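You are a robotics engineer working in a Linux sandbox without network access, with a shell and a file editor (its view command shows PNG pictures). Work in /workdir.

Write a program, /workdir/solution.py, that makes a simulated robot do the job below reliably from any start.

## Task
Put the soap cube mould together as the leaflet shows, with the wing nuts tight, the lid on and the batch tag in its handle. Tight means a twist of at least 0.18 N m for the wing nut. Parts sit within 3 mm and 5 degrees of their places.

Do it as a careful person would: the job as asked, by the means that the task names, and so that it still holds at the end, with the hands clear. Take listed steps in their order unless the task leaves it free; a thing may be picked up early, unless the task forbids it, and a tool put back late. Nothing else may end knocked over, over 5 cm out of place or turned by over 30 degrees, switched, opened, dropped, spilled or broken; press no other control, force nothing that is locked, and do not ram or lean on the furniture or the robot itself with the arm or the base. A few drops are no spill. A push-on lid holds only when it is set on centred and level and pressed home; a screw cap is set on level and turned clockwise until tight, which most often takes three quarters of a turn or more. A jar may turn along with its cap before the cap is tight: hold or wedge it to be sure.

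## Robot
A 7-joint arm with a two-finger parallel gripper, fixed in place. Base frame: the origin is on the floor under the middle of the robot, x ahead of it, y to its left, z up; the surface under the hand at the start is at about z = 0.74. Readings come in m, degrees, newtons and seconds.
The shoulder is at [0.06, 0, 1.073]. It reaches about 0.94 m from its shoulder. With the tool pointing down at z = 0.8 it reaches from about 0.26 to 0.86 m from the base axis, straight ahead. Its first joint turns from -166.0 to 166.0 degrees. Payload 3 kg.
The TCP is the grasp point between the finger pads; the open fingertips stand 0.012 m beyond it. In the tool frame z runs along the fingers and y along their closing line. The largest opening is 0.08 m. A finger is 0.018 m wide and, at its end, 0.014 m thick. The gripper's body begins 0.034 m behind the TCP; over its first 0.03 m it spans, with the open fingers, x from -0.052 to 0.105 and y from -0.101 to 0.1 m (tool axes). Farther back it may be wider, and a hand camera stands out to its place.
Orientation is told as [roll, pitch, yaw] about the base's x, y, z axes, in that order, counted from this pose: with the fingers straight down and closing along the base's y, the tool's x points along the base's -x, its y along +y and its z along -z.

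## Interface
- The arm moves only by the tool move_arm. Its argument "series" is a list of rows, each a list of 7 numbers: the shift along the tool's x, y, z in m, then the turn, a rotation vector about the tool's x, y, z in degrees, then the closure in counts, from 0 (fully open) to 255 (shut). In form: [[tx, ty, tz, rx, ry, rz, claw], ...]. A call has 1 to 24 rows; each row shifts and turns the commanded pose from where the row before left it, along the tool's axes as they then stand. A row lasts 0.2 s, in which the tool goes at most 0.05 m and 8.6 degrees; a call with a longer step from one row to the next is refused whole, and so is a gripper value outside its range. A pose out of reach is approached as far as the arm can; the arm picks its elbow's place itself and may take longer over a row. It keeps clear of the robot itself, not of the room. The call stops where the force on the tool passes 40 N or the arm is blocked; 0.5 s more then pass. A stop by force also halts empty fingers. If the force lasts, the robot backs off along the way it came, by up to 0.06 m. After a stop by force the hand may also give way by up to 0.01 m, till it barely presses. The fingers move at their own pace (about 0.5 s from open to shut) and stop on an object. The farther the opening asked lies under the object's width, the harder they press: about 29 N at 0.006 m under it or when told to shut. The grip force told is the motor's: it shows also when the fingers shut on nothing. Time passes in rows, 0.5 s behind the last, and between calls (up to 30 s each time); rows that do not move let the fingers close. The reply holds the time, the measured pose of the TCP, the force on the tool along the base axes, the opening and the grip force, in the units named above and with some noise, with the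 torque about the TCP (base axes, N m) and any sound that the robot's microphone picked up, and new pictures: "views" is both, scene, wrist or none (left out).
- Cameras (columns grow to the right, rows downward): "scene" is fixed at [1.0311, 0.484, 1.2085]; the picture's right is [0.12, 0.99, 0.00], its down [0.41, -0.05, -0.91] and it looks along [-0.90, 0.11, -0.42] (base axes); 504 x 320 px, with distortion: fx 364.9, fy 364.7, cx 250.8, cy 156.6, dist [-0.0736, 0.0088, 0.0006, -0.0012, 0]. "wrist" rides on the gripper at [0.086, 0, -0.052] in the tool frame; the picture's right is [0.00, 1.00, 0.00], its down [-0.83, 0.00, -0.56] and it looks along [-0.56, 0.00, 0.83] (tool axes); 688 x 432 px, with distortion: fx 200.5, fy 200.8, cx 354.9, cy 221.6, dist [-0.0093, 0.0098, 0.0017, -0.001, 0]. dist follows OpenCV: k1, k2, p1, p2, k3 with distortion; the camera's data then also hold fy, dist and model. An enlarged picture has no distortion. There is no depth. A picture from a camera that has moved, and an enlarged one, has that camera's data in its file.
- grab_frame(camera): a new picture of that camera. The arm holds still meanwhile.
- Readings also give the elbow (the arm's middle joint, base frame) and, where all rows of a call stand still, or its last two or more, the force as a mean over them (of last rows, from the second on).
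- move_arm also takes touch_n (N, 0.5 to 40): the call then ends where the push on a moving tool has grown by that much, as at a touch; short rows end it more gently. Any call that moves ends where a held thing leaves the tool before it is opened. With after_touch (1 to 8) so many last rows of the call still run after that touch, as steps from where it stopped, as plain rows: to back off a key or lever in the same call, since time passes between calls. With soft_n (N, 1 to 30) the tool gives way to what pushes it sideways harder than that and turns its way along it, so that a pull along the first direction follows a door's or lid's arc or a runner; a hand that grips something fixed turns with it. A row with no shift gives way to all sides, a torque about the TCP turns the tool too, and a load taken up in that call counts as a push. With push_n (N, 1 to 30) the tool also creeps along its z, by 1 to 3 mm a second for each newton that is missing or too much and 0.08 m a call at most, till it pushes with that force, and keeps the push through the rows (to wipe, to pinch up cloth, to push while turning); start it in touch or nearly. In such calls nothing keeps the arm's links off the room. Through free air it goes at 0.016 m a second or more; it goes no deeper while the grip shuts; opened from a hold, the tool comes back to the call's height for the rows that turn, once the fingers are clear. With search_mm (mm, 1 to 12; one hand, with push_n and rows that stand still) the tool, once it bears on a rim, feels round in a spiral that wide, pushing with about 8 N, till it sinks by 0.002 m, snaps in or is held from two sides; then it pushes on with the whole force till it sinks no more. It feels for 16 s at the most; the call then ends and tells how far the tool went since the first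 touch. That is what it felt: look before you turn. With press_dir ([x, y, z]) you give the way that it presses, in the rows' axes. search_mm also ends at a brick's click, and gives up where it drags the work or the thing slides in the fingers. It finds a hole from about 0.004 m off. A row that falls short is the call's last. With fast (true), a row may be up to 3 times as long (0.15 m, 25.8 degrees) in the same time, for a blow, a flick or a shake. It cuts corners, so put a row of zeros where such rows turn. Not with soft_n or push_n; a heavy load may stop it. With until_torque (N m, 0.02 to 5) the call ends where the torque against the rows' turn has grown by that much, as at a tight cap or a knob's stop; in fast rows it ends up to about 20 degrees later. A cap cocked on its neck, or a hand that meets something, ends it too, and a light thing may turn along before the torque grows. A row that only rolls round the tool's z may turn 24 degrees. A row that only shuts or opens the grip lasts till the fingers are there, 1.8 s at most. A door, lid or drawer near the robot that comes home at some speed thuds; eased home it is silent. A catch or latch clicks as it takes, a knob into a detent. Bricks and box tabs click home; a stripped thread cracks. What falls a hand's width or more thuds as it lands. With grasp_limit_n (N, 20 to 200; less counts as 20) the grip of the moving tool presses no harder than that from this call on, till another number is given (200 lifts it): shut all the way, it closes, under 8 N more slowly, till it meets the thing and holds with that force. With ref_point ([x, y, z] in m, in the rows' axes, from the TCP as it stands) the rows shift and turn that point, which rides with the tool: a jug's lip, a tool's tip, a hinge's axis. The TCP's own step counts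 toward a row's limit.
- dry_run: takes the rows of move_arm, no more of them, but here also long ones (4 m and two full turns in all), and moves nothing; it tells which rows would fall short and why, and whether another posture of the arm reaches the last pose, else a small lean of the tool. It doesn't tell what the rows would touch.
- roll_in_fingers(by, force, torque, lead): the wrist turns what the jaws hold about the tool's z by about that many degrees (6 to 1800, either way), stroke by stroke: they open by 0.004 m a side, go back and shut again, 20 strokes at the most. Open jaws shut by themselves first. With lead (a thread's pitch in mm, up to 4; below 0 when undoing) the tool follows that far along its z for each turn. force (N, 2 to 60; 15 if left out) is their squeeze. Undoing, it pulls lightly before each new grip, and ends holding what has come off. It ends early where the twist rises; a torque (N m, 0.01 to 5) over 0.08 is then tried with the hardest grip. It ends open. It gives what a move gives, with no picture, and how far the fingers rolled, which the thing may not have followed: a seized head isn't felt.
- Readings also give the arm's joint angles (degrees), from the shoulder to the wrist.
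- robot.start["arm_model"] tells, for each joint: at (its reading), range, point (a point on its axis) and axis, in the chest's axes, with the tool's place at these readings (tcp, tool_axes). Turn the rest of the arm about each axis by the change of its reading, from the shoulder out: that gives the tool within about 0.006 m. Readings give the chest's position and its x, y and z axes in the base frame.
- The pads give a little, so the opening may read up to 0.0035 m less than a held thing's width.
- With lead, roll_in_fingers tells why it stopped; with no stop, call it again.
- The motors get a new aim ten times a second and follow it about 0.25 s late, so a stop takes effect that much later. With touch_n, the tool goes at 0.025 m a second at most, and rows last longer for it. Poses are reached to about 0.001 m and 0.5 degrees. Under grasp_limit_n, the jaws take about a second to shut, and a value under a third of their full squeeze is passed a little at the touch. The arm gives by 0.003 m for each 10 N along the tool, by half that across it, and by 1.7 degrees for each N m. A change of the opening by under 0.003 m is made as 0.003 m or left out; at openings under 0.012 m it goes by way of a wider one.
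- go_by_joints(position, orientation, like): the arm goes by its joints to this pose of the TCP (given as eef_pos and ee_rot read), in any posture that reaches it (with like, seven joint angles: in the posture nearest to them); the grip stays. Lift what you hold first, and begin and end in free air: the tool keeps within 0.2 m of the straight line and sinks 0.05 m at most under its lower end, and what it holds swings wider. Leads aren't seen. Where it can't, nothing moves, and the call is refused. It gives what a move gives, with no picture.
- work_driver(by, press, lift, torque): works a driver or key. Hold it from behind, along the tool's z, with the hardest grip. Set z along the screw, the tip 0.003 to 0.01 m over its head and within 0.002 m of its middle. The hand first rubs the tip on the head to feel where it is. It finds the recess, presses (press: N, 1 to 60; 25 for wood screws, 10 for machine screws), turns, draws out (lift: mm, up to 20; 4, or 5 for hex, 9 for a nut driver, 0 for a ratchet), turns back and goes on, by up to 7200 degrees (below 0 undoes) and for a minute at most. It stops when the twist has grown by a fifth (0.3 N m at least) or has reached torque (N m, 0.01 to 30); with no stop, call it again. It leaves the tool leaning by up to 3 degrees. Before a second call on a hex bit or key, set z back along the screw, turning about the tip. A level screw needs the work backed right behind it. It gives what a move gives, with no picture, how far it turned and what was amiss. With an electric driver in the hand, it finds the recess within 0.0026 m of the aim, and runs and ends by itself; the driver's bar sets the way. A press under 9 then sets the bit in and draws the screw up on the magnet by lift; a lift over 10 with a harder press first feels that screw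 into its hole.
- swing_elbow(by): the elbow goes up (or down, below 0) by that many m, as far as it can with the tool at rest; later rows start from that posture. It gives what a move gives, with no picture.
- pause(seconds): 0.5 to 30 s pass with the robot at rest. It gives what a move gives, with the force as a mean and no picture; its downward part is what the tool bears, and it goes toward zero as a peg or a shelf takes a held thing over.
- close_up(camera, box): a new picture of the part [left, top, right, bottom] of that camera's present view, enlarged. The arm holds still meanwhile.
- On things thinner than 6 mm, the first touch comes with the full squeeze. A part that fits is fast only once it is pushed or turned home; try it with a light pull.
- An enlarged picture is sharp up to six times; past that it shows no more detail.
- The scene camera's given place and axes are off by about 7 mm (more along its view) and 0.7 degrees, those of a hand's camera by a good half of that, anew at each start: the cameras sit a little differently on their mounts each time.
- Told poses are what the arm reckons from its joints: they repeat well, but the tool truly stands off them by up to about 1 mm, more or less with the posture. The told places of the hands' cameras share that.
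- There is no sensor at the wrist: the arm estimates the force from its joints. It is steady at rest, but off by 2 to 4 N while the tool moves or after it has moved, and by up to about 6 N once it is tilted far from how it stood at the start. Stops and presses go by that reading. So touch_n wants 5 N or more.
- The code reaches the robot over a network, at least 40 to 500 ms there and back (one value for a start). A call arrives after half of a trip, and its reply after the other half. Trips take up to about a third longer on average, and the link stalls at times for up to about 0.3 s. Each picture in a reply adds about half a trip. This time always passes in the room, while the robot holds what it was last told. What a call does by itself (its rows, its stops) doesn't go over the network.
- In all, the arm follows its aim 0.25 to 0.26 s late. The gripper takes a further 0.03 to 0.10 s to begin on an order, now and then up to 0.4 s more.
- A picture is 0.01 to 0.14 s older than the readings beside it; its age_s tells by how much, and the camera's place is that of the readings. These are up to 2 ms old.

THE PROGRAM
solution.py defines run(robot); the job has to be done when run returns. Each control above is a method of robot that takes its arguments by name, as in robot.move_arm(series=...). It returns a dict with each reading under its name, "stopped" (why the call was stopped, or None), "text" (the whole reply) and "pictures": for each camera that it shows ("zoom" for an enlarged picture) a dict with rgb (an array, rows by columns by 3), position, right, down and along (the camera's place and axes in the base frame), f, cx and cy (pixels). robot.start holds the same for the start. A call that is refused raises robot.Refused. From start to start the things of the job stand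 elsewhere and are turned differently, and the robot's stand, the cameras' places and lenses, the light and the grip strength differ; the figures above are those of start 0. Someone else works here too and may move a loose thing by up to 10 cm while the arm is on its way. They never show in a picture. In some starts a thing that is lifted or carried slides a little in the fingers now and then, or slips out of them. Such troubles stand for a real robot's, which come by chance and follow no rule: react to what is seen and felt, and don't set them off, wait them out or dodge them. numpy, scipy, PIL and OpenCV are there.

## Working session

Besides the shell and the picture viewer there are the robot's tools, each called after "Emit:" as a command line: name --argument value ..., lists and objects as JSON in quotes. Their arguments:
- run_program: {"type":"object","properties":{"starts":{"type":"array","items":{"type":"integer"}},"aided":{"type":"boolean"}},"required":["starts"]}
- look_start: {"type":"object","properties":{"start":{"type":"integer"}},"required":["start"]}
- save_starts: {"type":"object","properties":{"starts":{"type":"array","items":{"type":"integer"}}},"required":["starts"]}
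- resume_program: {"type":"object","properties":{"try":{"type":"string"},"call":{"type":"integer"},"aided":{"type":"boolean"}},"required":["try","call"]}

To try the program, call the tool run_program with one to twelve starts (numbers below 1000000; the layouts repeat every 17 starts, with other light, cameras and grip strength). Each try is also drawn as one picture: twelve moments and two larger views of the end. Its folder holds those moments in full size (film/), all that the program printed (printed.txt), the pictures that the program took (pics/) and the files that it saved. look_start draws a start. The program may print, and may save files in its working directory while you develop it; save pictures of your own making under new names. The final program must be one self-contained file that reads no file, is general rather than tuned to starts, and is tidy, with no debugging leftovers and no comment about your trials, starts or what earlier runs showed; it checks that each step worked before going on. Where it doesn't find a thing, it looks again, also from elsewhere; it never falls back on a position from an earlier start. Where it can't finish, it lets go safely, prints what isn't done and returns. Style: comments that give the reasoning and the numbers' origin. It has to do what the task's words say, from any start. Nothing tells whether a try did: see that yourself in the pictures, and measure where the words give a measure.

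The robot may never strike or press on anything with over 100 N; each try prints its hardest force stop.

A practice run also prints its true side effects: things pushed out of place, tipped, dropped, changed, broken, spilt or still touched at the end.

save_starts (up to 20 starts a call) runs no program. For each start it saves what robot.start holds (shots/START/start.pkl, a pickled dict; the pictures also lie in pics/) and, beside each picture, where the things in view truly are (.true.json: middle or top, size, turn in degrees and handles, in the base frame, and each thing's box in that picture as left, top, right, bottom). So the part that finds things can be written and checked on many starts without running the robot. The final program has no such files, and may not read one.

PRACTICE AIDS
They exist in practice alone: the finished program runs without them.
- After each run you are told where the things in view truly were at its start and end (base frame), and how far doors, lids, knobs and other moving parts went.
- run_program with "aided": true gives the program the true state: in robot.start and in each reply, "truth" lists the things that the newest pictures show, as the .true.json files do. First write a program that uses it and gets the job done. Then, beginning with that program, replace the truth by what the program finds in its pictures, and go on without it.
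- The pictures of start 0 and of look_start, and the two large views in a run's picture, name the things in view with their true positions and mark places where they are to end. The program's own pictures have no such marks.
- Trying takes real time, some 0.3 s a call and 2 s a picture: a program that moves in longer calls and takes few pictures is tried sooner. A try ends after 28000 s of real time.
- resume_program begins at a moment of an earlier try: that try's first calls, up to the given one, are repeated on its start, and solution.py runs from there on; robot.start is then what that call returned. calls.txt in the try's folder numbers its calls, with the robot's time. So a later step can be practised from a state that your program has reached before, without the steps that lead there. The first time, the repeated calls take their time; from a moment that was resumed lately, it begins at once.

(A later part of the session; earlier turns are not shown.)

```bash
cd /workdir && cat src/f_plan.py src/g_bench.py src/h_build.py
```

```text
# ------------------------------------------------------------------------------- seats and grasps

BOTH_WAYS = (np.eye(4), turn('z', 180))


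class Seat:
    """Where a part belongs on the base (mm, degrees), the kind of part that guides it there, and the
    height at which it meets that guide. A part without grooves may go in either way round."""

    def __init__(self, shape, position, yaw, guide, entry, either_way=False):
        self.shape, self.guide, self.entry = shape, guide, (entry - position[2]) * MM
        self.place = standing(np.array(position) * MM, yaw)
        # Where it has passed all that can catch it. The studs have a ledge 12 mm under their tips.
        self.past = self.entry - (0.017 if guide is BASE else 0.008)
        self.ways = BOTH_WAYS if either_way else BOTH_WAYS[:1]


LID_LEVEL = LINER + DIVIDER_HEIGHT  # its ribs rest on the dividers
# The leaflet's steps. Of a pair the far one goes first. The short walls aim 0.3 mm inward, at the lead-in.
WALLS_AND_DIVIDERS = [
    *(Seat(LONG_WALL, (0, side * STUD_Y, 0), 90 - 90 * side, BASE, STUD_TOP) for side in (1, -1)),
    *(Seat(SHORT_WALL, (side * (END_GROOVE_X - 0.3), 0, 0), -90 * side, LONG_WALL, WALL_HEIGHT) for side in (1, -1)),
    *(Seat(LONG_DIVIDER, (0, y, LINER), 0, SHORT_WALL, WALL_HEIGHT, True) for y in CROSS_Y[::-1]),
    *(Seat(SHORT_DIVIDER, (x, 0, LINER), 90, LONG_WALL, WALL_HEIGHT, True) for x in CROSS_X)]
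BARS = [Seat(BAR, (side * STUD_X, 0, WALL_HEIGHT), 90, BASE, STUD_TOP, True) for side in (1, -1)]
NUTS = [Seat(NUT, (i * STUD_X, j * STUD_Y, WALL_HEIGHT + BAR_HEIGHT), 0, BASE, STUD_TOP)
        for i, j in ((1, 1), (-1, -1), (-1, 1), (1, -1))]
LID_AND_TAG = [Seat(LID, (0, 0, LID_LEVEL), 0, BASE, WALL_HEIGHT + BAR_HEIGHT, True),
               Seat(TAG, (0, 0, LID_LEVEL + LID_HEIGHT - SLOT_DEPTH), 0, LID, LID_LEVEL + LID_HEIGHT, True)]

# How each part is held (mm): the width between the pads, the TCP's height over the part's foot, and how
# far off the middle the grasp may be. The pads lie 12 to 17 mm deep; on a bar they stay over the short wall.
HOLDS = {LONG_WALL: (20, 45, 30), SHORT_WALL: (11.7, 46, 45), LONG_DIVIDER: (3, 42, 80), SHORT_DIVIDER: (3, 42, 40),
         BAR: (35.8, 13.7, 20), LID: (19, 30, 30), TAG: (2.2, 48, 20)}
RACKED, RACK_LEAN = (LONG_DIVIDER, SHORT_DIVIDER, TAG), 12  # the slots are 5.7 mm wide and 12 mm deep


class Grasp:
    """The tool on a part: `along` it from its middle, the camera at one end or the other, pitched about
    the closing line. For more reach it may come rolled over; the part then lines up with the pads.
    For more room under the hand it may grip `higher` than is usual."""

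    def __init__(self, shape, along, end, pitch, roll, higher):
        self.shape, self.along, self.end, self.pitch, self.roll = shape, along, end, pitch, roll
        self.width, self.height = HOLDS[shape][0] * MM, HOLDS[shape][1] * MM + higher
        self.opening = self.width + 11 * MM
        self.awkwardness = (along / 0.04) ** 2 + (pitch / 9) ** 2 + (roll / 3) ** 2 + higher / MM

    @property
    def tool(self):
        """The tool in the frame of the part that it holds."""
        return shift(self.along, 0, self.height) @ turn('y', self.pitch) @ turn('z', self.end) @ DOWN

    def at(self, place):
        """The tool's pose for taking the part. A plate leans with it, about the middle of its rack's slot."""
        lean = np.clip(self.roll, -RACK_LEAN, RACK_LEAN) if self.shape in RACKED else 0
        leaning = place @ shift(z=4 * MM) @ turn('x', lean) @ shift(z=self.height - 4 * MM)
        return leaning @ turn('x', self.roll - lean) @ shift(z=-self.height) @ self.tool


@functools.lru_cache
def grasps_for(shape):
    rolls, highers = (range(-18, 19, 2), (0, 4 * MM)) if shape is not BAR else ((0,), (0,))
    grid = itertools.product(np.linspace(-1, 1, 11) * HOLDS[shape][2] * MM, (0, 180), range(-28, 29, 4), rolls, highers)
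    return [Grasp(shape, *choice) for choice in grid]


def hand_gap(tool, opening, parts):
    near = [part for part in parts if distance(part.place, tool) < 0.3]
    return Part(draw_hand(round(opening / MM)), tool).gap_to(near)


def grasps_on(arm, part, around):
    """The grasps on a part that the arm reaches with the hand clear of the parts around, the plainest first."""
    # With the camera at one end the last joint may be near its stop, which leaves it no room to go on.
    cramped = {end: max(0, 30 - arm.wrist_room(part.place @ turn('z', end) @ DOWN)) for end in (0, 180)}
    for grasp in sorted(grasps_for(part.shape), key=lambda grasp: grasp.awkwardness + cramped[grasp.end] / 5):
        tool = grasp.at(part.place)
        if arm.reaches(tool) and hand_gap(tool, grasp.opening, around) > 1.5 * MM:
            yield grasp


def plan(arm, part, target, ways, entry, around):
    """The plainest grasp that also serves at the target, with the way round that the part goes there."""
    # Of two ways round, the one with the smaller swing keeps the part's ends off the surroundings.
    ways = sorted(ways, key=lambda way: abs(wrap(yaw_of(target @ way) - yaw_of(part.place))))
    for grasp in grasps_on(arm, part, around):
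        for way in ways:
            tool = target @ way @ grasp.tool
            if arm.reaches(tool) and arm.reaches(raised(tool, entry + 5 * MM)) and hand_gap(tool, grasp.opening, around) > MM:
                return grasp, way
    raise Trouble(f'no grasp on the {part.shape.name} is within reach')


# ------------------------------------------------------------------------------ keeping track of things

KIT = {LONG_WALL: 2, LID: 1, BAR: 2, TAG: 1, SHORT_DIVIDER: 4, SHORT_WALL: 2, LONG_DIVIDER: 2, NUT: 4}
# The kit is laid out along the base, mostly in front of it. The search takes in the table's whole length.
FIELD_MIDDLE, FIELD = shift(y=-0.05), (0.66, 0.32)


class Bench:
    """What is known of the things on the table, and the looks that keep that up to date."""

    def __init__(self, arm):
        self.arm, self.base, self.mat = arm, None, None
        self.white = np.full(3, 160.0)  # a usual white, until the liner has been seen
        self.loose = []  # parts on the table, in the robot's frame
        self.built = []  # parts in the mould, in the base's frame
        self.ground, self.rounds = None, 0

    def mould(self, base=None):
        base = self.base if base is None else base
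        return [Part(BASE, base), *(Part(part.shape, base @ part.place) for part in self.built)]

    def outline(self):
        return apply(self.base, BASE.corners())

    def around(self, part=None):
        return [other for other in self.loose if other is not part] + self.mould()

    def look_down(self, point, yaw, away=0.36):
        """A wide view from straight above a point, or none if the arm can't get there."""
        arm = self.arm
        try:
            arm.travel(arm.viewpoint(point, yaw, away, lean=20, slant=0))
        except Trouble:
            return []
        corners = [(i * 0.7 * away, j * 1.1 * away, 0) for i in (-1, 1) for j in (-1, 1)]
        return [arm.look(apply(standing(point, yaw), corners))]

    def find_base(self):
        """The scene camera says roughly where the base is; failing that, the hand camera goes round."""
        arm = self.arm
        level = TABLE + MAT_THICKNESS + BASE_HEIGHT * MM
        in_reach = shift(*arm.shoulder[:2], level)
        bearings = arm.bearing(arm.tool[:3, 3]) + np.array([0, 40, -40, 80, -80])
        overviews = (view for bearing in bearings
                     for view in self.look_down(apply(in_reach @ turn('z', bearing), (0.6, 0, 0)), bearing, 0.42))
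        for overview in itertools.chain([View(arm.lenses['scene'], arm.room_camera)], overviews):
            for guess in itertools.islice(LevelMap([overview], in_reach, (0.9, 0.9)).guesses(BASE, self.white, 0.2), 2):
                views = self.look_down(guess[:3, 3], arm.bearing(guess[:3, 3]))
                for place in itertools.islice(LevelMap(views, guess, (0.25, 0.25)).guesses(BASE, self.white, 0.2), 1):
                    fit = fit_part(Part(BASE, place), views, (0.01, 0.01, 0.01, 1, 1, 2), (0.008, 0.008, 0.012, 0, 0, 2))
                    dbg('base', guess[:3, 3] * 1e3, yaw_of(guess), fit.place[:3, 3] * 1e3, yaw_of(fit.place), fit.support)
                    if fit.support > 0.6:
                        # Both ways round are alike; its y is taken to point away from the robot.
                        across = arm.bearing(place[:3, 3]) - 90
                        self.base = standing(fit.place[:3, 3], across + wrap(yaw_of(fit.place) - across, 180))
                        return
        raise Trouble('the base was not found')

    def calibrate(self):
        """Six views of the base, turned and leaning against each other, show how the hand camera sits."""
        arm, views = self.arm, []
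        for yaw, lean, slant in ((0, 0, 20), (0, 20, 0), (90, -20, 42), (90, 0, 20), (180, 20, 0), (180, 0, 20)):
            with contextlib.suppress(Trouble):
                arm.travel(arm.viewpoint(self.base[:3, 3], yaw_of(self.base) + yaw, 0.26, lean, slant))
                views.append(arm.look(self.outline()))
        base, arm.mount = calibrate(views, self.base, arm.mount)
        self.base = upright(base)
        self.mat = raised(self.base, -BASE_HEIGHT * MM)
        liner = apply(self.base, np.outer(np.linspace(-0.08, 0.08, 21), (1, 0, 0)))
        self.white = np.median([view.sample(view.project(liner)[None]) for view in views], axis=(0, 1, 2))
        view = arm.look_from_room(apply(self.base, 1.3 * BASE.corners()))
        spread = (0.01, 0.01, 0.01, 0.7, 0.7, 0.7)
        fit = fit_part(Part(BASE, self.base), [view], spread, (0.025, 0.025, 0.02, 0, 0, 0))
        fit = fit_part(Part(BASE, fit.place), [view], spread, (0.004, 0.004, 0.004, 0, 0, 1.5))
        dbg('room camera', mmdeg(to_step(inv(self.base) @ fit.place)), fit.support, self.white)
        if fit.support > 0.4:
            arm.room_camera = self.base @ inv(fit.place) @ arm.room_camera

    def find_mould(self):
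        """Finds the mould again, which someone may have pushed. It is known by its long walls, if it has any."""
        views = self.look_down(self.base[:3, 3], yaw_of(self.base) + 90, 0.4)
        marks = [part for part in self.built if part.shape is LONG_WALL] or [Part(BASE, np.eye(4))]
        chart = LevelMap(views, raised(self.base, TOP_FACES[marks[0].shape][0] * MM), (0.32, 0.28))
        guesses = [place @ way @ inv(mark.place) for place in itertools.islice(chart.guesses(marks[0].shape, self.white), 3)
                   for way in BOTH_WAYS for mark in marks]
        fits = [Fit(views, [Freedom(self.mould(base), (0.005, 0.005, 0.001, 0.15, 0.15, 2), (0.008, 0.008, 0, 0, 0, 2))])
                for base in [self.base, *guesses] if abs(wrap(yaw_of(base) - yaw_of(self.base))) < 90]
        best = max(fits, key=lambda fit: fit.support)
        dbg('  mould again', mmdeg(to_step(inv(self.base) @ best.place)), [round(fit.support, 2) for fit in fits])
        if best.support < 0.4:
            raise Trouble('the mould was not found again')
        self.base = standing((*best.place[:2, 3], self.base[2, 3]), yaw_of(best.place))

    def look_round(self):
        """A row of views along the table. Every other round is taken from between and beyond the last one's places."""
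        self.rounds += 1
        xs, y = ((-0.36, -0.18, 0, 0.18, 0.36), -0.07) if self.rounds % 2 else ((-0.42, -0.27, -0.09, 0.09, 0.27, 0.45), -0.11)
        return [view for x in xs for view in self.look_down(apply(self.mat, (x, y, 0)), yaw_of(self.mat) + 90)]

    def missing(self, shape):
        return KIT[shape] - sum(part.shape is shape for part in self.built + self.loose)

    def survey(self, with_nuts=False):
        """Finds the parts that aren't in the mould yet. Nuts need a closer look, which waits till they are wanted."""
        views = []
        for _ in range(2):
            views += self.look_round()
            self.loose = []
            for shape in (shape for shape in KIT if shape is not NUT):
                # A bar lies on its rests or on the other bar; what has been moved may be off the mat.
                levels = (REST_HEIGHT, REST_HEIGHT + BAR_HEIGHT * MM, 0, -MAT_THICKNESS) if shape is BAR else (0, -MAT_THICKNESS)
                found = (part for level in levels for part in
                         find_parts(shape, views, raised(self.mat @ FIELD_MIDDLE, level), FIELD, self.white, self.around()))
                for part in itertools.islice(found, self.missing(shape)):
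                    self.loose.append(part)
            if with_nuts:
                self.ground = Ground(views, self.mat @ FIELD_MIDDLE, FIELD, self.white, self.around())
                dbg('spots', *[apply(inv(self.base), spot)[:2].round(3) * 1e3 for spot in self.ground.spots[:7]])
                spots = (spot for spot in self.ground.spots[:7] if not any(part.stands_over(spot, 0.008) for part in self.loose))
                for nut in itertools.islice(filter(None, map(self.measure_nut, spots)), self.missing(NUT)):
                    self.loose.append(nut)
            dbg('survey', len(views), 'views, missing', [shape.name for shape in KIT if self.missing(shape)])
            if not any(self.missing(shape) for shape in KIT if with_nuts or shape is not NUT):
                return

    def measure_nut(self, spot, levels=None):
        """The nut at this spot, from two views 40 degrees apart; None if there is none."""
        arm, views = self.arm, []
        for side in (-45, 45):
            arm.travel(arm.viewpoint(spot, arm.bearing(spot) + side, 0.28, slant=28))
            views.append(arm.look(spot + 0.035 * np.r_[np.eye(3), -np.eye(3)]))
        if levels is None:
            levels = self.mat[2, 3] - np.array([1, 0.5, 0]) * MAT_THICKNESS
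        fit = fit_nut(views, spot, levels, self.around())
        dbg('  nut', fit.place[:3, 3] * 1e3, 'tilt', tilt_of(fit.place), 'xtilt', np.degrees(np.arcsin(fit.place[2, 0])), 'yaw', yaw_of(fit.place), 'low', apply(fit.place, NUT_HULL)[:, 2].min() * 1e3, fit.support)
        return Part(NUT, fit.place) if fit.support > 0.6 else None

    def look_at_mould(self, part):
        """Both cameras on the mould and one more part; each sees well across the other's line of sight."""
        points = np.concatenate([self.outline(), part.corners()])
        return [self.arm.look(points), self.arm.look_from_room(points)]

    def fit_mould(self, views, freedom, least=0.35):
        """Fits the mould and one more part together, so that the cameras' errors cancel between them."""
        mould = self.mould()
        freedoms = [Freedom(mould, (0.003, 0.003, 0.001, 0.15, 0.15, 1), (0.004, 0.004, 0, 0, 0, 1))]
        freedoms += [Freedom(mould + freedom.parts, (0.001, 0.001, 0.001, 0.15, 0.15, 0.15), view=view) for view in views[1:]]
        # Built parts have some 0.6 mm of play.
        freedoms += [Freedom([part], (0.3 * MM, 0.3 * MM, 0, 0, 0, 0.12)) for part in mould[1:]]
        fit = Fit(views, [*freedoms, freedom])
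        dbg('  mould', mmdeg(freedoms[0].step), fit.support_of(mould), '| part', mmdeg(freedom.step), fit.support_of(freedom.parts), fit.found(freedom.parts)[1])
        if fit.support_of(mould) < least:
            raise Trouble('the mould is not where it was')
        return fit

    def adopt(self, fit):
        """Keeps what a fit found of the mould. Returns the base as the hand camera saw it; the height
        and level that are kept are the calibrated ones."""
        base = fit.place
        for part, seen in zip(self.built, fit.parts[1:]):
            part.place = inv(base) @ fit.place_of(seen)
        self.base = standing((*base[:2, 3], self.base[2, 3]), yaw_of(base))
        return base

    def bring(self, shape, in_hand, place):
        """Brings a held part to this place in the base's frame, wherever the mould is by now, and sees both."""
        arm = self.arm
        arm.travel(arm.within_reach(self.base @ place @ inv(in_hand)))
        # In its place the mould shows 0.8 of its edges or more, until the lid is on; shifted along itself, up to 0.7.
        with contextlib.suppress(Trouble):
            return self.see_in_hand(shape, in_hand, least=0.45 if shape is TAG else 0.75)
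        self.find_mould()
        arm.travel(arm.within_reach(self.base @ place @ inv(in_hand)))
        return self.see_in_hand(shape, in_hand)

    def see_in_hand(self, shape, in_hand, least=0.35):
        """The base as the hand camera sees it, and the held part's pose in the tool's frame.

        Mostly a part is where it was gripped. It can also have slid between the pads; that is only
        believed where it explains clearly more edges.
        """
        views = self.look_at_mould(Part(shape, self.arm.tool @ in_hand))
        tool = views[0].tool
        best, most = None, 0
        # Each guess is a turn between the pads and how far to search from there.
        for swing, search in ((0, None), (0, (0.01, 0, 0.01, 0, 8, 0)), *((swing, (0.01, 0, 0.01, 0, 8, 0)) for swing in (14, -14, 28, -28))):
            if swing and best.support_of(best.parts[-1:]) > 0.65:
                break
            held = Part(shape, tool @ turn('y', swing) @ in_hand)
            slack, swivel = (0.006, 5) if search else (0.7 * MM, 0.4)
            fit = self.fit_mould(views, Freedom([held], (slack, 0.7 * MM, slack, 0.5, swivel, 0.5), search, tool), least)
            if best is None or fit.found([held])[0] > 1.05 * most + 2:
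                best, most = fit, fit.found([held])[0]
        if best.support_of(best.parts[-1:]) < 0.45:
            raise Trouble(f'the {shape.name} is not seen in the hand')
        return self.adopt(best), inv(tool) @ best.place_of(best.parts[-1])

    def target(self, seat):
        """The seat on the base, with each of its ends carried along by the guide that is nearest to it."""
        guides = [part for part in self.built if part.shape is seat.guide]
        if not guides:
            return seat.place
        ends = apply(seat.place, np.outer((-0.5, 0.5), (seat.shape.size[0], 0, 0)))
        for end in ends:
            guide = min(guides, key=lambda part: np.linalg.norm(part.seat[:3, 3] - end))
            end[:] = apply(guide.place @ inv(guide.seat), end)
        return standing((*ends.mean(axis=0)[:2], seat.place[2, 3]), heading(ends[1] - ends[0]))


# ------------------------------------------------------------------------- parts that drop into place

class Builder:
    """Takes the parts that drop into their seats, and puts them there."""
    TOUCH = 10  # N; the force reading wanders by up to 4 N in a move
    # A part that catches is lifted a little and let down again, off by these (mm, mm, degrees). The arm
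    # meets a pose to about 0.5 mm, which is about the play.
    NUDGES = 2 * ((0, 0, 0), (0, 0, 0), (0, 0, 0), (0, 0.7, 0), (0, -0.7, 0), (0.7, 0, 0), (-0.7, 0, 0), (0, 0, 0.4),
                  (0, 0, -0.4), (0.7, 0.7, 0), (-0.7, -0.7, 0), (0.7, -0.7, 0), (-0.7, 0.7, 0))

    def __init__(self, arm, bench):
        self.arm, self.bench = arm, bench
        self.doubted = set()  # the kinds of part that seemed shifted, and have been searched for since

    def make_room(self):
        """Beside a standing wall the hand can't get down to a bar, so such a bar is laid on the other one first."""
        arm, bench = self.arm, self.bench
        walls = [Part(seat.shape, bench.base @ seat.place) for seat in WALLS_AND_DIVIDERS if seat.shape is LONG_WALL]
        bars = [part for part in bench.loose if part.shape is BAR]
        shut_in = [bar for bar in bars if not any(grasps_on(arm, bar, walls))]
        if len(shut_in) != 1 or len(bars) != 2:
            return
        bar, lower = shut_in[0], next(part for part in bars if part not in shut_in)
        target = raised(lower.place, BAR_HEIGHT * MM)
        grasp, way = plan(arm, bar, target, BOTH_WAYS, 0, bench.around(bar))
        self.take(bar, grasp)
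        tool = target @ way @ grasp.tool
        arm.travel(raised(tool, 0.01))
        arm.move(raised(tool, -2 * MM), speed=0.025, touch_n=6)
        arm.release()
        bar.place = target @ way

    def put_in(self, seat):
        bench = self.bench
        target = bench.base @ bench.target(seat)

        def effort(part):
            """The upper of two stacked parts goes first, then the one that needs no turning round, then the nearest."""
            swing = min(abs(wrap(yaw_of(target @ way) - yaw_of(part.place))) for way in seat.ways)
            return -round((part.place[2, 3] - bench.mat[2, 3]) / 0.009), swing > 120, distance(part.place, target)

        part = min((part for part in bench.loose if part.shape is seat.shape), key=effort, default=None)
        if part is None:
            raise Trouble(f'no {seat.shape.name} was found')
        grasp, way = plan(self.arm, part, target, seat.ways, seat.entry, bench.around(part))
        dbg('=====', seat.shape.name, 'grasp', round(grasp.along * 1e3), grasp.pitch, grasp.roll, 'yaw', round(tool_yaw(grasp.at(part.place))), 'way', yaw_of(way), 't', self.arm.reply['t'])
        self.take(part, grasp)
        bench.loose.remove(part)
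        self.insert(seat, way, inv(grasp.tool))
        self.arm.release()
        self.check(seat, way)

    def take(self, part, grasp):
        arm, tool = self.arm, grasp.at(part.place)
        # A last look, from over everything and from beside the part: seen edge on, a plate doesn't show where it ends.
        lookouts = (shift(*side * part.place[:3, 1]) @ raised(tool, self.bench.mat[2, 3] + 0.13 - tool[2, 3]) for side in (-0.05, 0.05))
        arm.travel(arm.within_reach(min(lookouts, key=lambda pose: abs(arm.spare_reach(pose) - arm.EASY_SPARE))), tool)
        arm.jaws(0.05)
        fit = fit_standing(part, [arm.look(part.corners())], self.bench.around(part))
        dbg('  part ', mmdeg(fit.freedoms[0].step), fit.support, fit.cross_support, len(fit.weights))
        shifted = fit.cross_support < 0.66 and part.shape not in self.doubted
        if shifted or fit.support < 0.6 or abs(wrap(yaw_of(fit.place) - yaw_of(part.place))) > 90:
            self.doubted.add(part.shape)
            raise Trouble(f'the {part.shape.name} is not where it was')
        part.place = upright(fit.place)
        tool = grasp.at(part.place)
        arm.jaws(grasp.opening + 0.08 * np.sin(np.radians(abs(grasp.roll))))
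        above = map(arm.within_reach, (raised(tool, 0.07), tool @ shift(z=-0.025)))
        if arm.move(*above) or arm.move(tool, speed=0.025, touch_n=self.TOUCH, rest=1):
            raise Trouble(f'the fingers met something beside the {part.shape.name}')
        arm.grip(grasp.opening)
        arm.move(arm.within_reach(tool @ inv(grasp.tool) @ shift(z=0.025) @ grasp.tool), speed=0.04)
        dbg('  lifted', arm.opening * 1e3, arm.force, arm.torque)
        if not arm.holds(grasp.width):
            raise Trouble(f'the fingers missed the {part.shape.name}')

    def insert(self, seat, way, in_hand):
        """Lowers the held part into its seat.

        A part that catches at one end swivels between the pads under less force than the arm can feel.
        So it first goes slowly a little way into its guides, and goes on once both ends are seen to be in.
        """
        arm, bench = self.arm, self.bench
        ends = np.outer((-0.5, 0.5), (seat.shape.size[0], 0, 0))

        def tool_over(base, height, nudge=(0, 0, 0)):
            off = standing((nudge[0] * MM, nudge[1] * MM, height), nudge[2])
            return base @ bench.target(seat) @ off @ way @ inv(in_hand)

        def higher_end(base):
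            return apply(inv(base @ seat.place) @ arm.tool @ in_hand, ends)[:, 2].max()

        base, in_hand = bench.bring(seat.shape, in_hand, raised(bench.target(seat), seat.entry + 0.02) @ way)
        for nudge in self.NUDGES:
            height = min(higher_end(base), seat.entry)
            depth, speed = (-0.003, 0.025) if height < seat.past + 0.003 else (seat.past, 0.012)
            arm.move(arm.within_reach(tool_over(base, height + 0.003, nudge)), speed=0.06, rest=1)
            arm.move(tool_over(base, depth, nudge), speed=speed, touch_n=self.TOUCH)
            base, in_hand = bench.see_in_hand(seat.shape, in_hand)
            dbg('  down ', nudge, mmdeg(to_step(inv(base @ bench.target(seat) @ way) @ arm.tool @ in_hand)), arm.force)
            # The task allows 3 mm, and an end is measured to about 0.8 mm.
            if higher_end(base) < 2.2 * MM:
                return
        arm.move(arm.within_reach(raised(arm.aim, seat.entry + 0.01 - higher_end(base))), speed=0.05)
        raise Trouble(f'the {seat.shape.name} would not go in')

    def check(self, seat, way):
        arm, bench = self.arm, self.bench
        arm.move(arm.within_reach(raised(arm.aim, 0.03)), arm.overhead(arm.aim), rest=1)
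        part = Part(seat.shape, bench.base @ bench.target(seat) @ way)
        fit = bench.fit_mould(bench.look_at_mould(part), Freedom([part], (0.001, 0.001, 0.001, 0.7, 0.7, 0.5)))
        found = inv(bench.adopt(fit)) @ fit.place_of(part)
        dbg('  check', mmdeg(to_step(inv(seat.place @ way) @ found)))
        if fit.support_of([part]) < 0.45:
            raise Trouble(f'the {seat.shape.name} has not stayed in its seat')
        bench.built.append(Part(seat.shape, standing((*found[:2, 3], seat.place[2, 3]), yaw_of(found)), seat.place @ way))
```

```bash
cd /workdir && cat src/i_nuts.py src/z_run.py; cat dev/build.py dev/resume.py dev/x_boot.py dev/log.py dev/rec.py
```

```text
# ----------------------------------------------------------------------------------------- wing nuts

WING_SPAN, WING_WIDEST, HUB_WIDTH = 0.033, 14.4 * MM, 16.6 * MM  # the span, its height over the foot; the hub
PITCH = 1.25 * MM  # of an M8 thread
FINGER_END, FINGER_SIDE = 12.3 * MM, 9.3 * MM  # from the TCP
HAND_BODY = draw_hand(0).points[draw_hand(0).points[:, 2] < -0.03]
SWINGS = (0, 30, -30, 60, -60, 90, -90, 120, -120, 150, -150, 180)


class NutGrasp:
    """The tool on a nut that lies any way. The jaws close on the wings' tips or across the hub, and the hand
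    leans by `pitch` about their line, to the side where the nut's top leans by `tilt`."""

    def __init__(self, nut, on_hub, side, pitch, end):
        self.on_hub, self.pitch, self.hull = on_hub, pitch, apply(nut.place, NUT_HULL)
        # Only a grasp along a line of the nut that is about level holds it as it lies.
        slopes = np.degrees(np.arcsin(np.abs(nut.place[2, :2])))
        self.level = slopes[on_hub] <= max(27, slopes.min())
        width, height = (HUB_WIDTH, 6 * MM) if on_hub else (WING_SPAN, WING_WIDEST)
        touched = apply(nut.place, (0, 0, height) + np.outer((-0.5, 0.5), np.eye(3)[on_hub]) * width)
        frame = standing(touched.mean(axis=0), heading(nut.place[:3, on_hub]) + side)
        across = apply(inv(frame), self.hull)[:, 1]
        self.frame, self.width = frame @ shift(y=(across.min() + across.max()) / 2), np.ptp(across)
        self.tilt = np.degrees(np.arctan2(frame[:3, 0] @ nut.place[:3, 2], nut.place[2, 2]))
        # The fingers' lowest corner goes 5 mm under what they touch; 3 mm over it the pads' middle is beside that corner.
        deepest = max(touched[:, 2].min() - 5 * MM, self.hull[:, 2].min()) - frame[2, 3]
        slope = np.tan(np.radians(max(pitch, 1)))
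        beside = (min(3 * MM / slope, 2 * FINGER_SIDE) - 3 * MM * slope) / 2
        self.tool = (self.frame @ shift(beside, 0, deepest) @ turn('y', pitch) @ shift(-FINGER_SIDE, 0, FINGER_END)
                     @ turn('z', end) @ DOWN)

    def carried(self, spot, swing, tipping):
        """The motion that tips nut and tool about the jaws' line, swings them round, and lowers them onto a spot."""
        motion = turn('z', yaw_of(self.frame) + swing) @ turn('y', tipping) @ inv(self.frame)
        corners = apply(self.tool, [(side * FINGER_SIDE, 0, FINGER_END) for side in (-1, 1)])
        return shift(*spot) @ shift(z=-apply(motion, np.r_[self.hull, corners])[:, 2].min()) @ motion


def nut_grasps(nut):
    return [NutGrasp(nut, *choice) for choice in itertools.product((0, 1), (90, -90), range(0, 51, 5), (0, 180))]


class NutFitter:
    """Stands the wing nuts up, starts them on their studs, and runs them down."""
    STROKE = 210       # degrees: half a turn, and the 30 that the open fingers need to reach the wings
    STROKE_START = -170  # the last joint's angle at the start of a stroke; it ends 80 degrees from its other stop
    PLAY = 0.009       # m by which the jaws are wider than a nut that they come down on
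    TWIST = 0.4        # N m: the 0.18 asked for, and the 0.2 by which the reading can be off

    def __init__(self, arm, bench):
        self.arm, self.bench = arm, bench
        self.started = None  # the seat whose stud has a nut that isn't tight yet

    # Taking a nut

    def fits_there(self, tool, width, nut):
        around = self.bench.around(nut)
        return (self.bench.ground.headroom(apply(tool, HAND_BODY)) > 3 * MM and hand_gap(tool, width + self.PLAY, around) > 1.5 * MM
                and Part(WRIST, tool).gap_to(around) > 0 and self.arm.reaches(tool))

    def upright_grasp(self, nut, place, grasp):
        """The tool's pose for taking a nut that stands at this place; None if the hand has no room."""
        tools = (upright(place) @ way @ grasp for way in BOTH_WAYS)
        return max((tool for tool in tools if self.fits_there(tool, WING_SPAN, nut)), key=self.arm.wrist_room, default=None)

    def roomy_spots(self, nut, grasp):
        """Bare spots where this grasp has room however a standing nut is turned; the roomiest come first."""
        ground = self.bench.ground
        best = np.argsort(0.1 * np.linalg.norm(ground.bare - nut.place[:3, 3], axis=1) - np.minimum(ground.room, 0.08))
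        roomy = (spot for spot in ground.bare[best[::4]]
                 if all(self.upright_grasp(nut, standing(spot, yaw), grasp) is not None for yaw in range(0, 180, 30)))
        return list(itertools.islice(roomy, 16))

    def plan_righting(self, nut, spots):
        """How to take a nut with the hand leaning one way and set it on its foot leaning the other way.

        Let go at under 50 degrees, a nut falls onto its foot; 25 leaves room for error.
        Returns the grasp, the tool's pose for setting it down, and the spot.
        """
        def cost(choice):
            grasp, back = choice
            left = abs(grasp.tilt - grasp.pitch - back)
            return 10 * max(left - 25, 0) + 0.7 * min(left, 25) + grasp.pitch + 0.6 * abs(back) + 10 * grasp.on_hub

        grasps = [grasp for grasp in nut_grasps(nut) if grasp.level and self.fits_there(grasp.tool, grasp.width, nut)]
        choices = [(grasp, back) for grasp in grasps for back in range(-45, 51, 5) if abs(grasp.tilt - grasp.pitch - back) < 42]
        for (grasp, back), spot, swing in itertools.product(sorted(choices, key=cost), spots, SWINGS):
            setting = grasp.carried(spot, swing, -grasp.pitch - back) @ grasp.tool
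            if self.fits_there(setting, grasp.width, nut):
                dbg('  right nut', grasp.width * 1e3, 'tilt', grasp.tilt, 'leans', grasp.pitch, back, 'swing', swing, spot * 1e3)
                return grasp, setting, spot
        return None

    def plan_shift(self, nut, spots):
        """How to carry a nut, lying as it does, to where the hand has room to lean far over it."""
        grasps = sorted(nut_grasps(nut), key=lambda grasp: (not grasp.level, grasp.pitch))
        takings = list(itertools.islice((grasp for grasp in grasps if self.fits_there(grasp.tool, grasp.width, nut)), 4))
        leaning = [grasp for grasp in grasps[::-1] if grasp.level and grasp.tilt > 0 and grasp.pitch >= 35]
        for then, spot, swing, grasp in itertools.product(leaning, spots, SWINGS, takings):
            carried = grasp.carried(spot, swing, 0)
            # The nut may settle 10 degrees off.
            later = [shift(*spot) @ turn('z', off) @ shift(*-spot) @ carried @ then.tool for off in (-10, 10)]
            if all(self.fits_there(tool, then.width, nut) for tool in later) and self.fits_there(carried @ grasp.tool, grasp.width, nut):
                dbg('  shift nut', grasp.width * 1e3, 'tilt', grasp.tilt, 'leans', grasp.pitch, 'then', then.pitch, 'swing', swing, spot * 1e3)
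                return grasp, carried @ grasp.tool, spot
        return None

    def grip(self, nut, tool, width):
        """Comes down on a nut until the fingers are there or meet the ground, and lifts it."""
        arm = self.arm
        arm.travel(raised(tool, 0.05), tool)
        arm.jaws(0.06)
        level = standing(apply(nut.place, NUT_MIDDLE[:3, 3]), 0)
        slide = Freedom([nut], (0.002, 0.002, 0, 0, 0, 3), (0.004, 0.004, 0, 0, 0, 8), level)
        fit = Fit([arm.look(level[:3, 3] + 0.03 * np.r_[np.eye(3), -np.eye(3)])], [slide], self.bench.around(nut))
        dbg('  over nut', mmdeg(slide.step), fit.support)
        if fit.support < 0.5:
            raise Trouble('a wing nut is not where it was')
        tool = slide.motion @ tool
        arm.jaws(width + self.PLAY)
        if arm.move(raised(tool, 0.025)):
            raise Trouble('the hand met something over a wing nut')
        if not arm.move(raised(tool, 0.005), speed=0.025, touch_n=6):
            arm.move(tool, speed=0.006, touch_n=6)
        dbg('  at nut', mmdeg(to_step(inv(tool) @ arm.tool)), arm.force)
        arm.grip(width + self.PLAY)
        self.bench.loose.remove(nut)
        arm.move(raised(arm.aim, 0.025), speed=0.04)
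        dbg('  lifted', arm.opening * 1e3, arm.force)
        if arm.opening < 0.008:
            raise Trouble('the fingers missed the wing nut')

    def move(self, nut, grasp, setting, spot):
        arm = self.arm
        self.grip(nut, grasp.tool, grasp.width)
        arm.travel(raised(setting, 0.02), setting)
        if not arm.move(raised(setting, 0.004), speed=0.025, touch_n=6):
            arm.move(raised(setting, -0.003), speed=0.006, touch_n=5)
        dbg('  set down', mmdeg(to_step(inv(setting) @ arm.tool)), arm.force)
        arm.release()
        arm.move(raised(arm.aim, 0.03), speed=0.06)
        nut = self.bench.measure_nut(spot)
        if nut is None:
            raise Trouble('a wing nut is not where it was set down')
        self.bench.loose.append(nut)

    def take(self, grasp):
        """Lifts a nut that stands on its foot with this grasp; if there is none, one is first set down that way."""
        bench = self.bench
        if not any(part.shape is NUT for part in bench.loose):
            bench.survey(with_nuts=True)
        for _ in range(6):
            nuts = sorted((part for part in bench.loose if part.shape is NUT), key=lambda nut: tilt_of(nut.place))
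            for nut in nuts:
                tool = self.upright_grasp(nut, nut.place, grasp) if tilt_of(nut.place) < 5 else None
                if tool is not None:
                    return self.grip(nut, tool, WING_SPAN)
            plans = ((nut, planner(nut, self.roomy_spots(nut, grasp)))
                     for planner in (self.plan_righting, self.plan_shift) for nut in nuts)
            nut, plan = next(((nut, plan) for nut, plan in plans if plan), (None, None))
            if nut is None:
                raise Trouble('the hand finds no room at a wing nut' if nuts else 'no wing nut was found')
            self.move(nut, *plan)
        raise Trouble('a wing nut would not stand')

    # On the stud

    def plan_start(self, stud):
        """The grasp on the wings' tips, and the yaws through which it can turn the nut on this stud.

        At the end of its reach the hand has to lean outward, which leaves less of a turn.
        """
        yaws = self.arm.bearing(stud[:3, 3]) - np.arange(self.STROKE_START, 100, 6)
        for pitch in (0, 8, 12, 16, 20):
            # The tips lie 5 mm deep on the pads.
            grasp = shift(z=WING_WIDEST) @ turn('y', -pitch) @ shift(z=FINGER_END - 5 * MM) @ DOWN
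            reached = [yaw for yaw in yaws if self.arm.reaches(standing(stud[:3, 3], yaw) @ shift(z=0.008) @ grasp)]
            if len(reached) > 16:
                return turn('z', -90) @ grasp, reached[0] + 90, reached[-1] + 90
        raise Trouble('a stud is out of reach')

    def start(self, seat):
        """Sets a nut on its stud and turns it in the grip till the thread has taken."""
        arm, bench = self.arm, self.bench
        grasp, first, last = self.plan_start(bench.base @ seat.place)
        dbg('===== nut', seat.place[:2, 3], 'pitch', tilt_of(grasp @ DOWN), 'yaws', first, last, 't', arm.reply['t'])
        self.take(grasp)
        in_hand = inv(grasp)

        def tool_over(base, height, yaw):
            return standing(apply(base @ seat.place, (0, 0, height)), yaw) @ inv(in_hand)

        base, in_hand = bench.bring(NUT, in_hand, inv(bench.base) @ tool_over(bench.base, seat.entry + 0.008, first) @ in_hand)
        dbg('  in hand', mmdeg(to_step(grasp @ in_hand)))
        arm.move(tool_over(base, seat.entry + 0.002, first), speed=0.04, rest=1)
        arm.move(tool_over(base, seat.entry - 0.005, first), speed=0.006, touch_n=6)
        dbg('  on stud', mmdeg(to_step(inv(standing((base @ seat.place)[:3, 3], first)) @ arm.tool @ in_hand)), arm.force)
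        height = (inv(base @ seat.place) @ arm.tool @ in_hand)[2, 3]
        lead = PITCH * (first - last) / 360
        arm.move(tool_over(base, height - 0.0005, first))
        arm.follow([tool_over(base, height - 0.0005 - lead * part, first + part * (last - first))
                    for part in np.linspace(0, 1, round((first - last) / 7))[1:]], rest=1)
        dbg('  turned ', mmdeg(to_step(inv(standing((base @ seat.place)[:3, 3], last)) @ arm.tool @ in_hand)), arm.force, arm.torque)
        dbg('  pull', arm.move(raised(arm.aim, 0.002), rest=2), mmdeg(to_step(inv(standing((base @ seat.place)[:3, 3], last)) @ arm.tool @ in_hand)), arm.force, arm.move(raised(arm.aim, -0.0015), rest=1))
        arm.release()
        arm.move(arm.within_reach(raised(arm.aim, 0.03)), speed=0.08)

    def run_down(self, stud, wings, height):
        """Drives the nut with the open fingers astride its hub, as with a key. True once it takes the full twist."""
        arm = self.arm
        bearing = arm.bearing(stud)

        def tool(height, yaw, lean):
            """The tool leans about the height at which it meets the wings."""
            frame = standing(stud + (0, 0, WING_WIDEST), bearing) @ turn('y', -lean)
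            return frame @ standing((0, 0, height - WING_WIDEST), yaw - bearing) @ DOWN

        # Down, the fingers end over the seated hub; up, they clear the wings of a nut that has just taken.
        down, up = HUB_HEIGHT * MM + FINGER_END, 0.046
        lean = next((lean for lean in range(15) if arm.reaches(tool(down, bearing, lean))), 15)
        last = bearing - self.STROKE_START - self.STROKE
        yaw = last + 50 + (wings - last - 50) % 180
        arm.travel(tool(up, yaw, lean))
        arm.jaws(HUB_WIDTH + 0.0034)
        tight, free_strokes = False, (height - 1.5 * MM) / (PITCH / 2)
        for stroke in range(16):
            if arm.move(tool(down, yaw, lean), speed=0.025, touch_n=8):
                break
            # A stop takes effect 0.25 s late, so the strokes that may meet the bar go slowly.
            if arm.roll(yaw - last, pace=23.5 if stroke < free_strokes else 4, until_torque=self.TWIST):
                # A stop at speed can be a jolt: the twist is tried again slowly, from clear of the wings.
                arm.roll(-10)
                dbg('  free', arm.torque, tool_yaw(arm.tool))
                tight = bool(arm.roll(36, pace=1.5, until_torque=self.TWIST))
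                dbg('  tight', tight, 'stroke', stroke, 'lean', lean, arm.torque, arm.force, tool_yaw(arm.tool), arm.opening * 1e3)
                break
            yaw = last + self.STROKE
            arm.move(tool(down, last + 5, lean), tool(up, last + 5, lean))
            arm.roll(5 - self.STROKE, rest=1)
        arm.move(arm.aim @ turn('z', -8), arm.aim @ turn('z', -8) @ shift(z=-0.03))
        return tight

    def put_in(self, seat):
        bench = self.bench
        if self.started is not seat:
            self.start(seat)
            self.started = seat
        tight = False
        for _ in range(5):
            stud = (bench.base @ seat.place)[:3, 3]
            nut = bench.measure_nut(stud + NUT_MIDDLE[:3, 3], stud[2] + np.array([0, 0.004, 0.008]))
            if nut is None or np.linalg.norm(nut.place[:2, 3] - stud[:2]) > 0.008:
                self.started = None
                raise Trouble('a wing nut has come off its stud')
            # The camera puts a seated nut 0.8 mm high.
            height = nut.place[2, 3] - stud[2] - 0.8 * MM
            if tight and height < MM:
                bench.built.append(Part(NUT, standing(seat.place[:3, 3], yaw_of(inv(bench.base) @ nut.place)), seat.place))
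                return
            tight = self.run_down(np.r_[nut.place[:2, 3], stud[2]], yaw_of(nut.place), height)
        raise Trouble('a wing nut would not come tight')


# ------------------------------------------------------------------------------------------- the job

def let_go(arm):
    """Puts what the hand holds back where it came from, and takes the hand up."""
    if arm.load is not None:
        taken_at, _ = arm.load
        if arm.opening > 0.5 * MM:
            with contextlib.suppress(Trouble):
                arm.travel(arm.within_reach(raised(taken_at, 0.025)), taken_at)
                arm.move(raised(taken_at, -0.003), speed=0.02, touch_n=8)
        arm.release()
    arm.rise()


def work(arm, bench, todo):
    builder, nut_fitter = Builder(arm, bench), NutFitter(arm, bench)
    failures = 0
    while todo:
        seat = todo[0]
        dbg(save_state(arm, bench, todo))
        try:
            if seat.shape is LONG_WALL:
                builder.make_room()
            (nut_fitter if seat.shape is NUT else builder).put_in(seat)
        except Trouble as trouble:
            failures += 1
            if failures > 4:
                raise
            print(f'{trouble}; looking again')
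            let_go(arm)
            bench.find_mould()
            bench.survey(with_nuts=seat.shape is NUT)
        else:
            failures = 0
            arm.barred.clear()
            todo.pop(0)


def run(robot):
    arm = Arm(robot)
    bench = Bench(arm)
    todo = [*WALLS_AND_DIVIDERS, *BARS, *NUTS, *LID_AND_TAG]
    try:
        bench.find_base()
        bench.calibrate()
        bench.survey()
        work(arm, bench, todo)
    except Trouble as trouble:
        print(f'Stopped: {trouble}. Not done: {", ".join(seat.shape.name for seat in todo)}.')
    with contextlib.suppress(Trouble):
        let_go(arm)
"""build.py [extra.py] [--embed name=file.pkl] : dev build (with recorder); build.py --final : clean build"""
import sys,glob,re,base64,zlib,pickle
src=''.join(open(f).read() for f in sorted(glob.glob('/workdir/src/*.py')))
if '--final' in sys.argv:
    out=[l for l in src.split('\n') if not l.strip().startswith('dbg(')]
    src='\n'.join(out).rstrip('\n')+'\n'
else:
    src+='\nimport base64 as _b64, zlib as _zl\nEMB={}\n'
    for f in sys.argv[1:]:
        if '=' in f:
            n,p=f.split('=')
            if ':' in p: p,k=p.split(':'); raw=pickle.load(open(p,'rb'))[int(k)]
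            else: raw=open(p,'rb').read()
            src+=f"EMB[{n!r}]=_zl.decompress(_b64.b64decode({base64.b64encode(zlib.compress(raw)).decode()!r}))\n"
        else: src+='\n'+open(f).read()
    src+=open('/workdir/dev/rec.py').read()
compile(src,'solution.py','exec'); open('/workdir/solution.py','w').write(src)
"""resume.py RUN CALL [extra.py] : builds a solution that goes on from a saved state (CALL must be a key of states.pkl; without CALL lists them)"""
import sys,glob,pickle,subprocess
d=sorted(glob.glob(f'/workdir/runs/{sys.argv[1]}*'))[0]; S=pickle.load(open(d+'/states.pkl','rb'))
if len(sys.argv)<3: print({k:pickle.loads(v)['left'] for k,v in S.items()}); sys.exit()
pickle.dump(pickle.load(open(d+'/rec.pkl','rb'))[0][2],open('/tmp/st.pkl','wb'))
subprocess.run(['python3','/workdir/dev/build.py','start=/tmp/st.pkl',f'state={d}/states.pkl:{sys.argv[2]}','/workdir/dev/x_boot.py',*sys.argv[3:]])
def boot(robot):
    st=_pk.loads(EMB['start']); now=robot.start
    robot.start=st; 
    for p,sh in zip(('wrist','scene'),((432,688,3),(320,504,3))): st['pictures'][p]['rgb']=np.zeros(sh)
    arm=Arm(robot); arm._read(now); arm.aim=arm.tool
    d=_pk.loads(EMB['state']); arm.mount,arm.room_camera,arm.claw=d['mount'],d['room'],d['claw']
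    S={s.name:s for s in (BASE,LONG_WALL,SHORT_WALL,LONG_DIVIDER,SHORT_DIVIDER,BAR,LID,TAG,NUT)}
    bench=Bench(arm); bench.base=d['base']; bench.mat=raised(d['base'],-.02); bench.white=d['white']; bench.built=[Part(S[n],p,s) for n,p,s in d['built']]; bench.loose=[Part(S[n],p) for n,p in d['loose']]
    return arm,bench,[*WALLS_AND_DIVIDERS,*BARS,*NUTS,*LID_AND_TAG][-d['left']:]
def run(robot):
    arm,bench,todo=boot(robot)
    try: work(arm,bench,todo)
    except Trouble as e: print('Stopped',e,len(todo))
    let_go(arm)
"""log.py run a b : calls a..b of a run"""
import pickle,sys,glob,numpy as np
np.set_printoptions(precision=1,suppress=True,linewidth=200)
L=pickle.load(open(sorted(glob.glob(f'/workdir/runs/{sys.argv[1]}*'))[0]+'/rec.pkl','rb'))
for i in range(int(sys.argv[2]),min(len(L),int(sys.argv[3])+1)):
    n,k,r=L[i]; s=''
    if 'series' in k: a=np.array(k['series']); s=f"{len(a)} rows sum {a[:,:3].sum(0)*1e3} {a[:,3:6].sum(0)} claw {a[-1,6]:.0f}"
    o={a:b for a,b in k.items() if a not in('series','like','position','orientation','box')}
    if 'eef_pos' in r: print(i,n,s,o,'->',r['t'],np.array(r['eef_pos'])*1e3,r['ee_rot'],'F',r['wrist_force'],r['wrist_torque'],'w',round(r['gripper_width']*1e3,1),'j7',r['joint angles'][6],[l[:130] for l in r['text'].split('\n')[1:] if not l.startswith(('eef','ee_','wrist_','grip','joint','elbow','chest','stops so'))] or '')
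    else: print(i,n,o,r.get('refused',''))

# ---- development recorder (not part of the final program)
import pickle as _pk, traceback as _tb, time as _tm
class Recorder:
    def __init__(s,robot):
        s.r=robot; s.Refused=robot.Refused; s.start=robot.start; s.log=[('start',{},s._strip(robot.start))]; s.n=0; s.fits=[]
    def _strip(s,rep):
        d=dict(rep); d['pictures']={k:{a:b for a,b in p.items() if a!='rgb'} for k,p in rep.get('pictures',{}).items()}; return d
    def __getattr__(s,name):
        def f(**k):
            try: rep=getattr(s.r,name)(**k)
            except s.r.Refused as e:
                s.log.append((name,k,{'refused':str(e)})); raise
            for p in rep.get('pictures',{}).values(): p['ordinal']=s.n; s.n+=1
            s.log.append((name,k,s._strip(rep))); return rep
        return f
    def save(s): _pk.dump(s.log,open('rec.pkl','wb')); _pk.dump(s.fits,open('fits.pkl','wb'))
_REC=None
def dbg(*a):
    np.set_printoptions(precision=2,suppress=True,linewidth=200)
    if a and a[0] is _QUIET: return
    with open('dbg.txt','a') as f: print(f'[{len(_REC.log)-1}|{len(_REC.fits)-1}]',*[round(float(x),2) if isinstance(x,(float,np.floating)) else x for x in a],file=f)
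_print=print
def print(*a,**k):
    _print(*a,**k)
    if 'file' not in k: dbg('PRINT',*a)
def mmdeg(step): return np.array(step)*[1e3,1e3,1e3,1,1,1]
_vi=View.__init__
def _v(self,picture,camera,tool=None,opening=0.): _vi(self,picture,camera,tool,opening); self.ordinal=picture.get('ordinal'); self._o=opening; self._t=tool
View.__init__=_v
_fi=Fit.__init__
def _f(self,views,freedoms,others=()):
    _fi(self,views,freedoms,others)
    nm=lambda L:[(t.shape.name,t.place.copy()) for t in L]
    _REC.fits.append(dict(parts=nm(self.parts),views=[(v.ordinal,v.camera.copy(),v._t,v._o) for v in views],others=nm(others),support=self.support,call=len(_REC.log)-1,
        freedoms=[([self.parts.index(p) for p in f.parts],f.spread,f.search,f.pivot,None if f.view is None else views.index(f.view),f.step) for f in freedoms]))
Fit.__init__=_f
_inner=run
def run(robot):
    global _REC
    _REC=Recorder(robot); t0=_tm.time()
    try: _inner(_REC)
    except Exception: print(_tb.format_exc()[-700:])
    finally: _REC.save(); print('real s',round(_tm.time()-t0),'cpu',round(_tm.process_time()))
def save_state(arm,bench,todo):
    _STATES[len(_REC.log)-1]=_pk.dumps(dict(mount=arm.mount,room=arm.room_camera,base=bench.base,white=bench.white,built=[(p.shape.name,p.place,p.seat) for p in bench.built],loose=[(p.shape.name,p.place) for p in bench.loose],left=len(todo),claw=arm.claw))
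    _pk.dump(_STATES,open('states.pkl','wb')); return _QUIET
_STATES={}; _QUIET=object()
```

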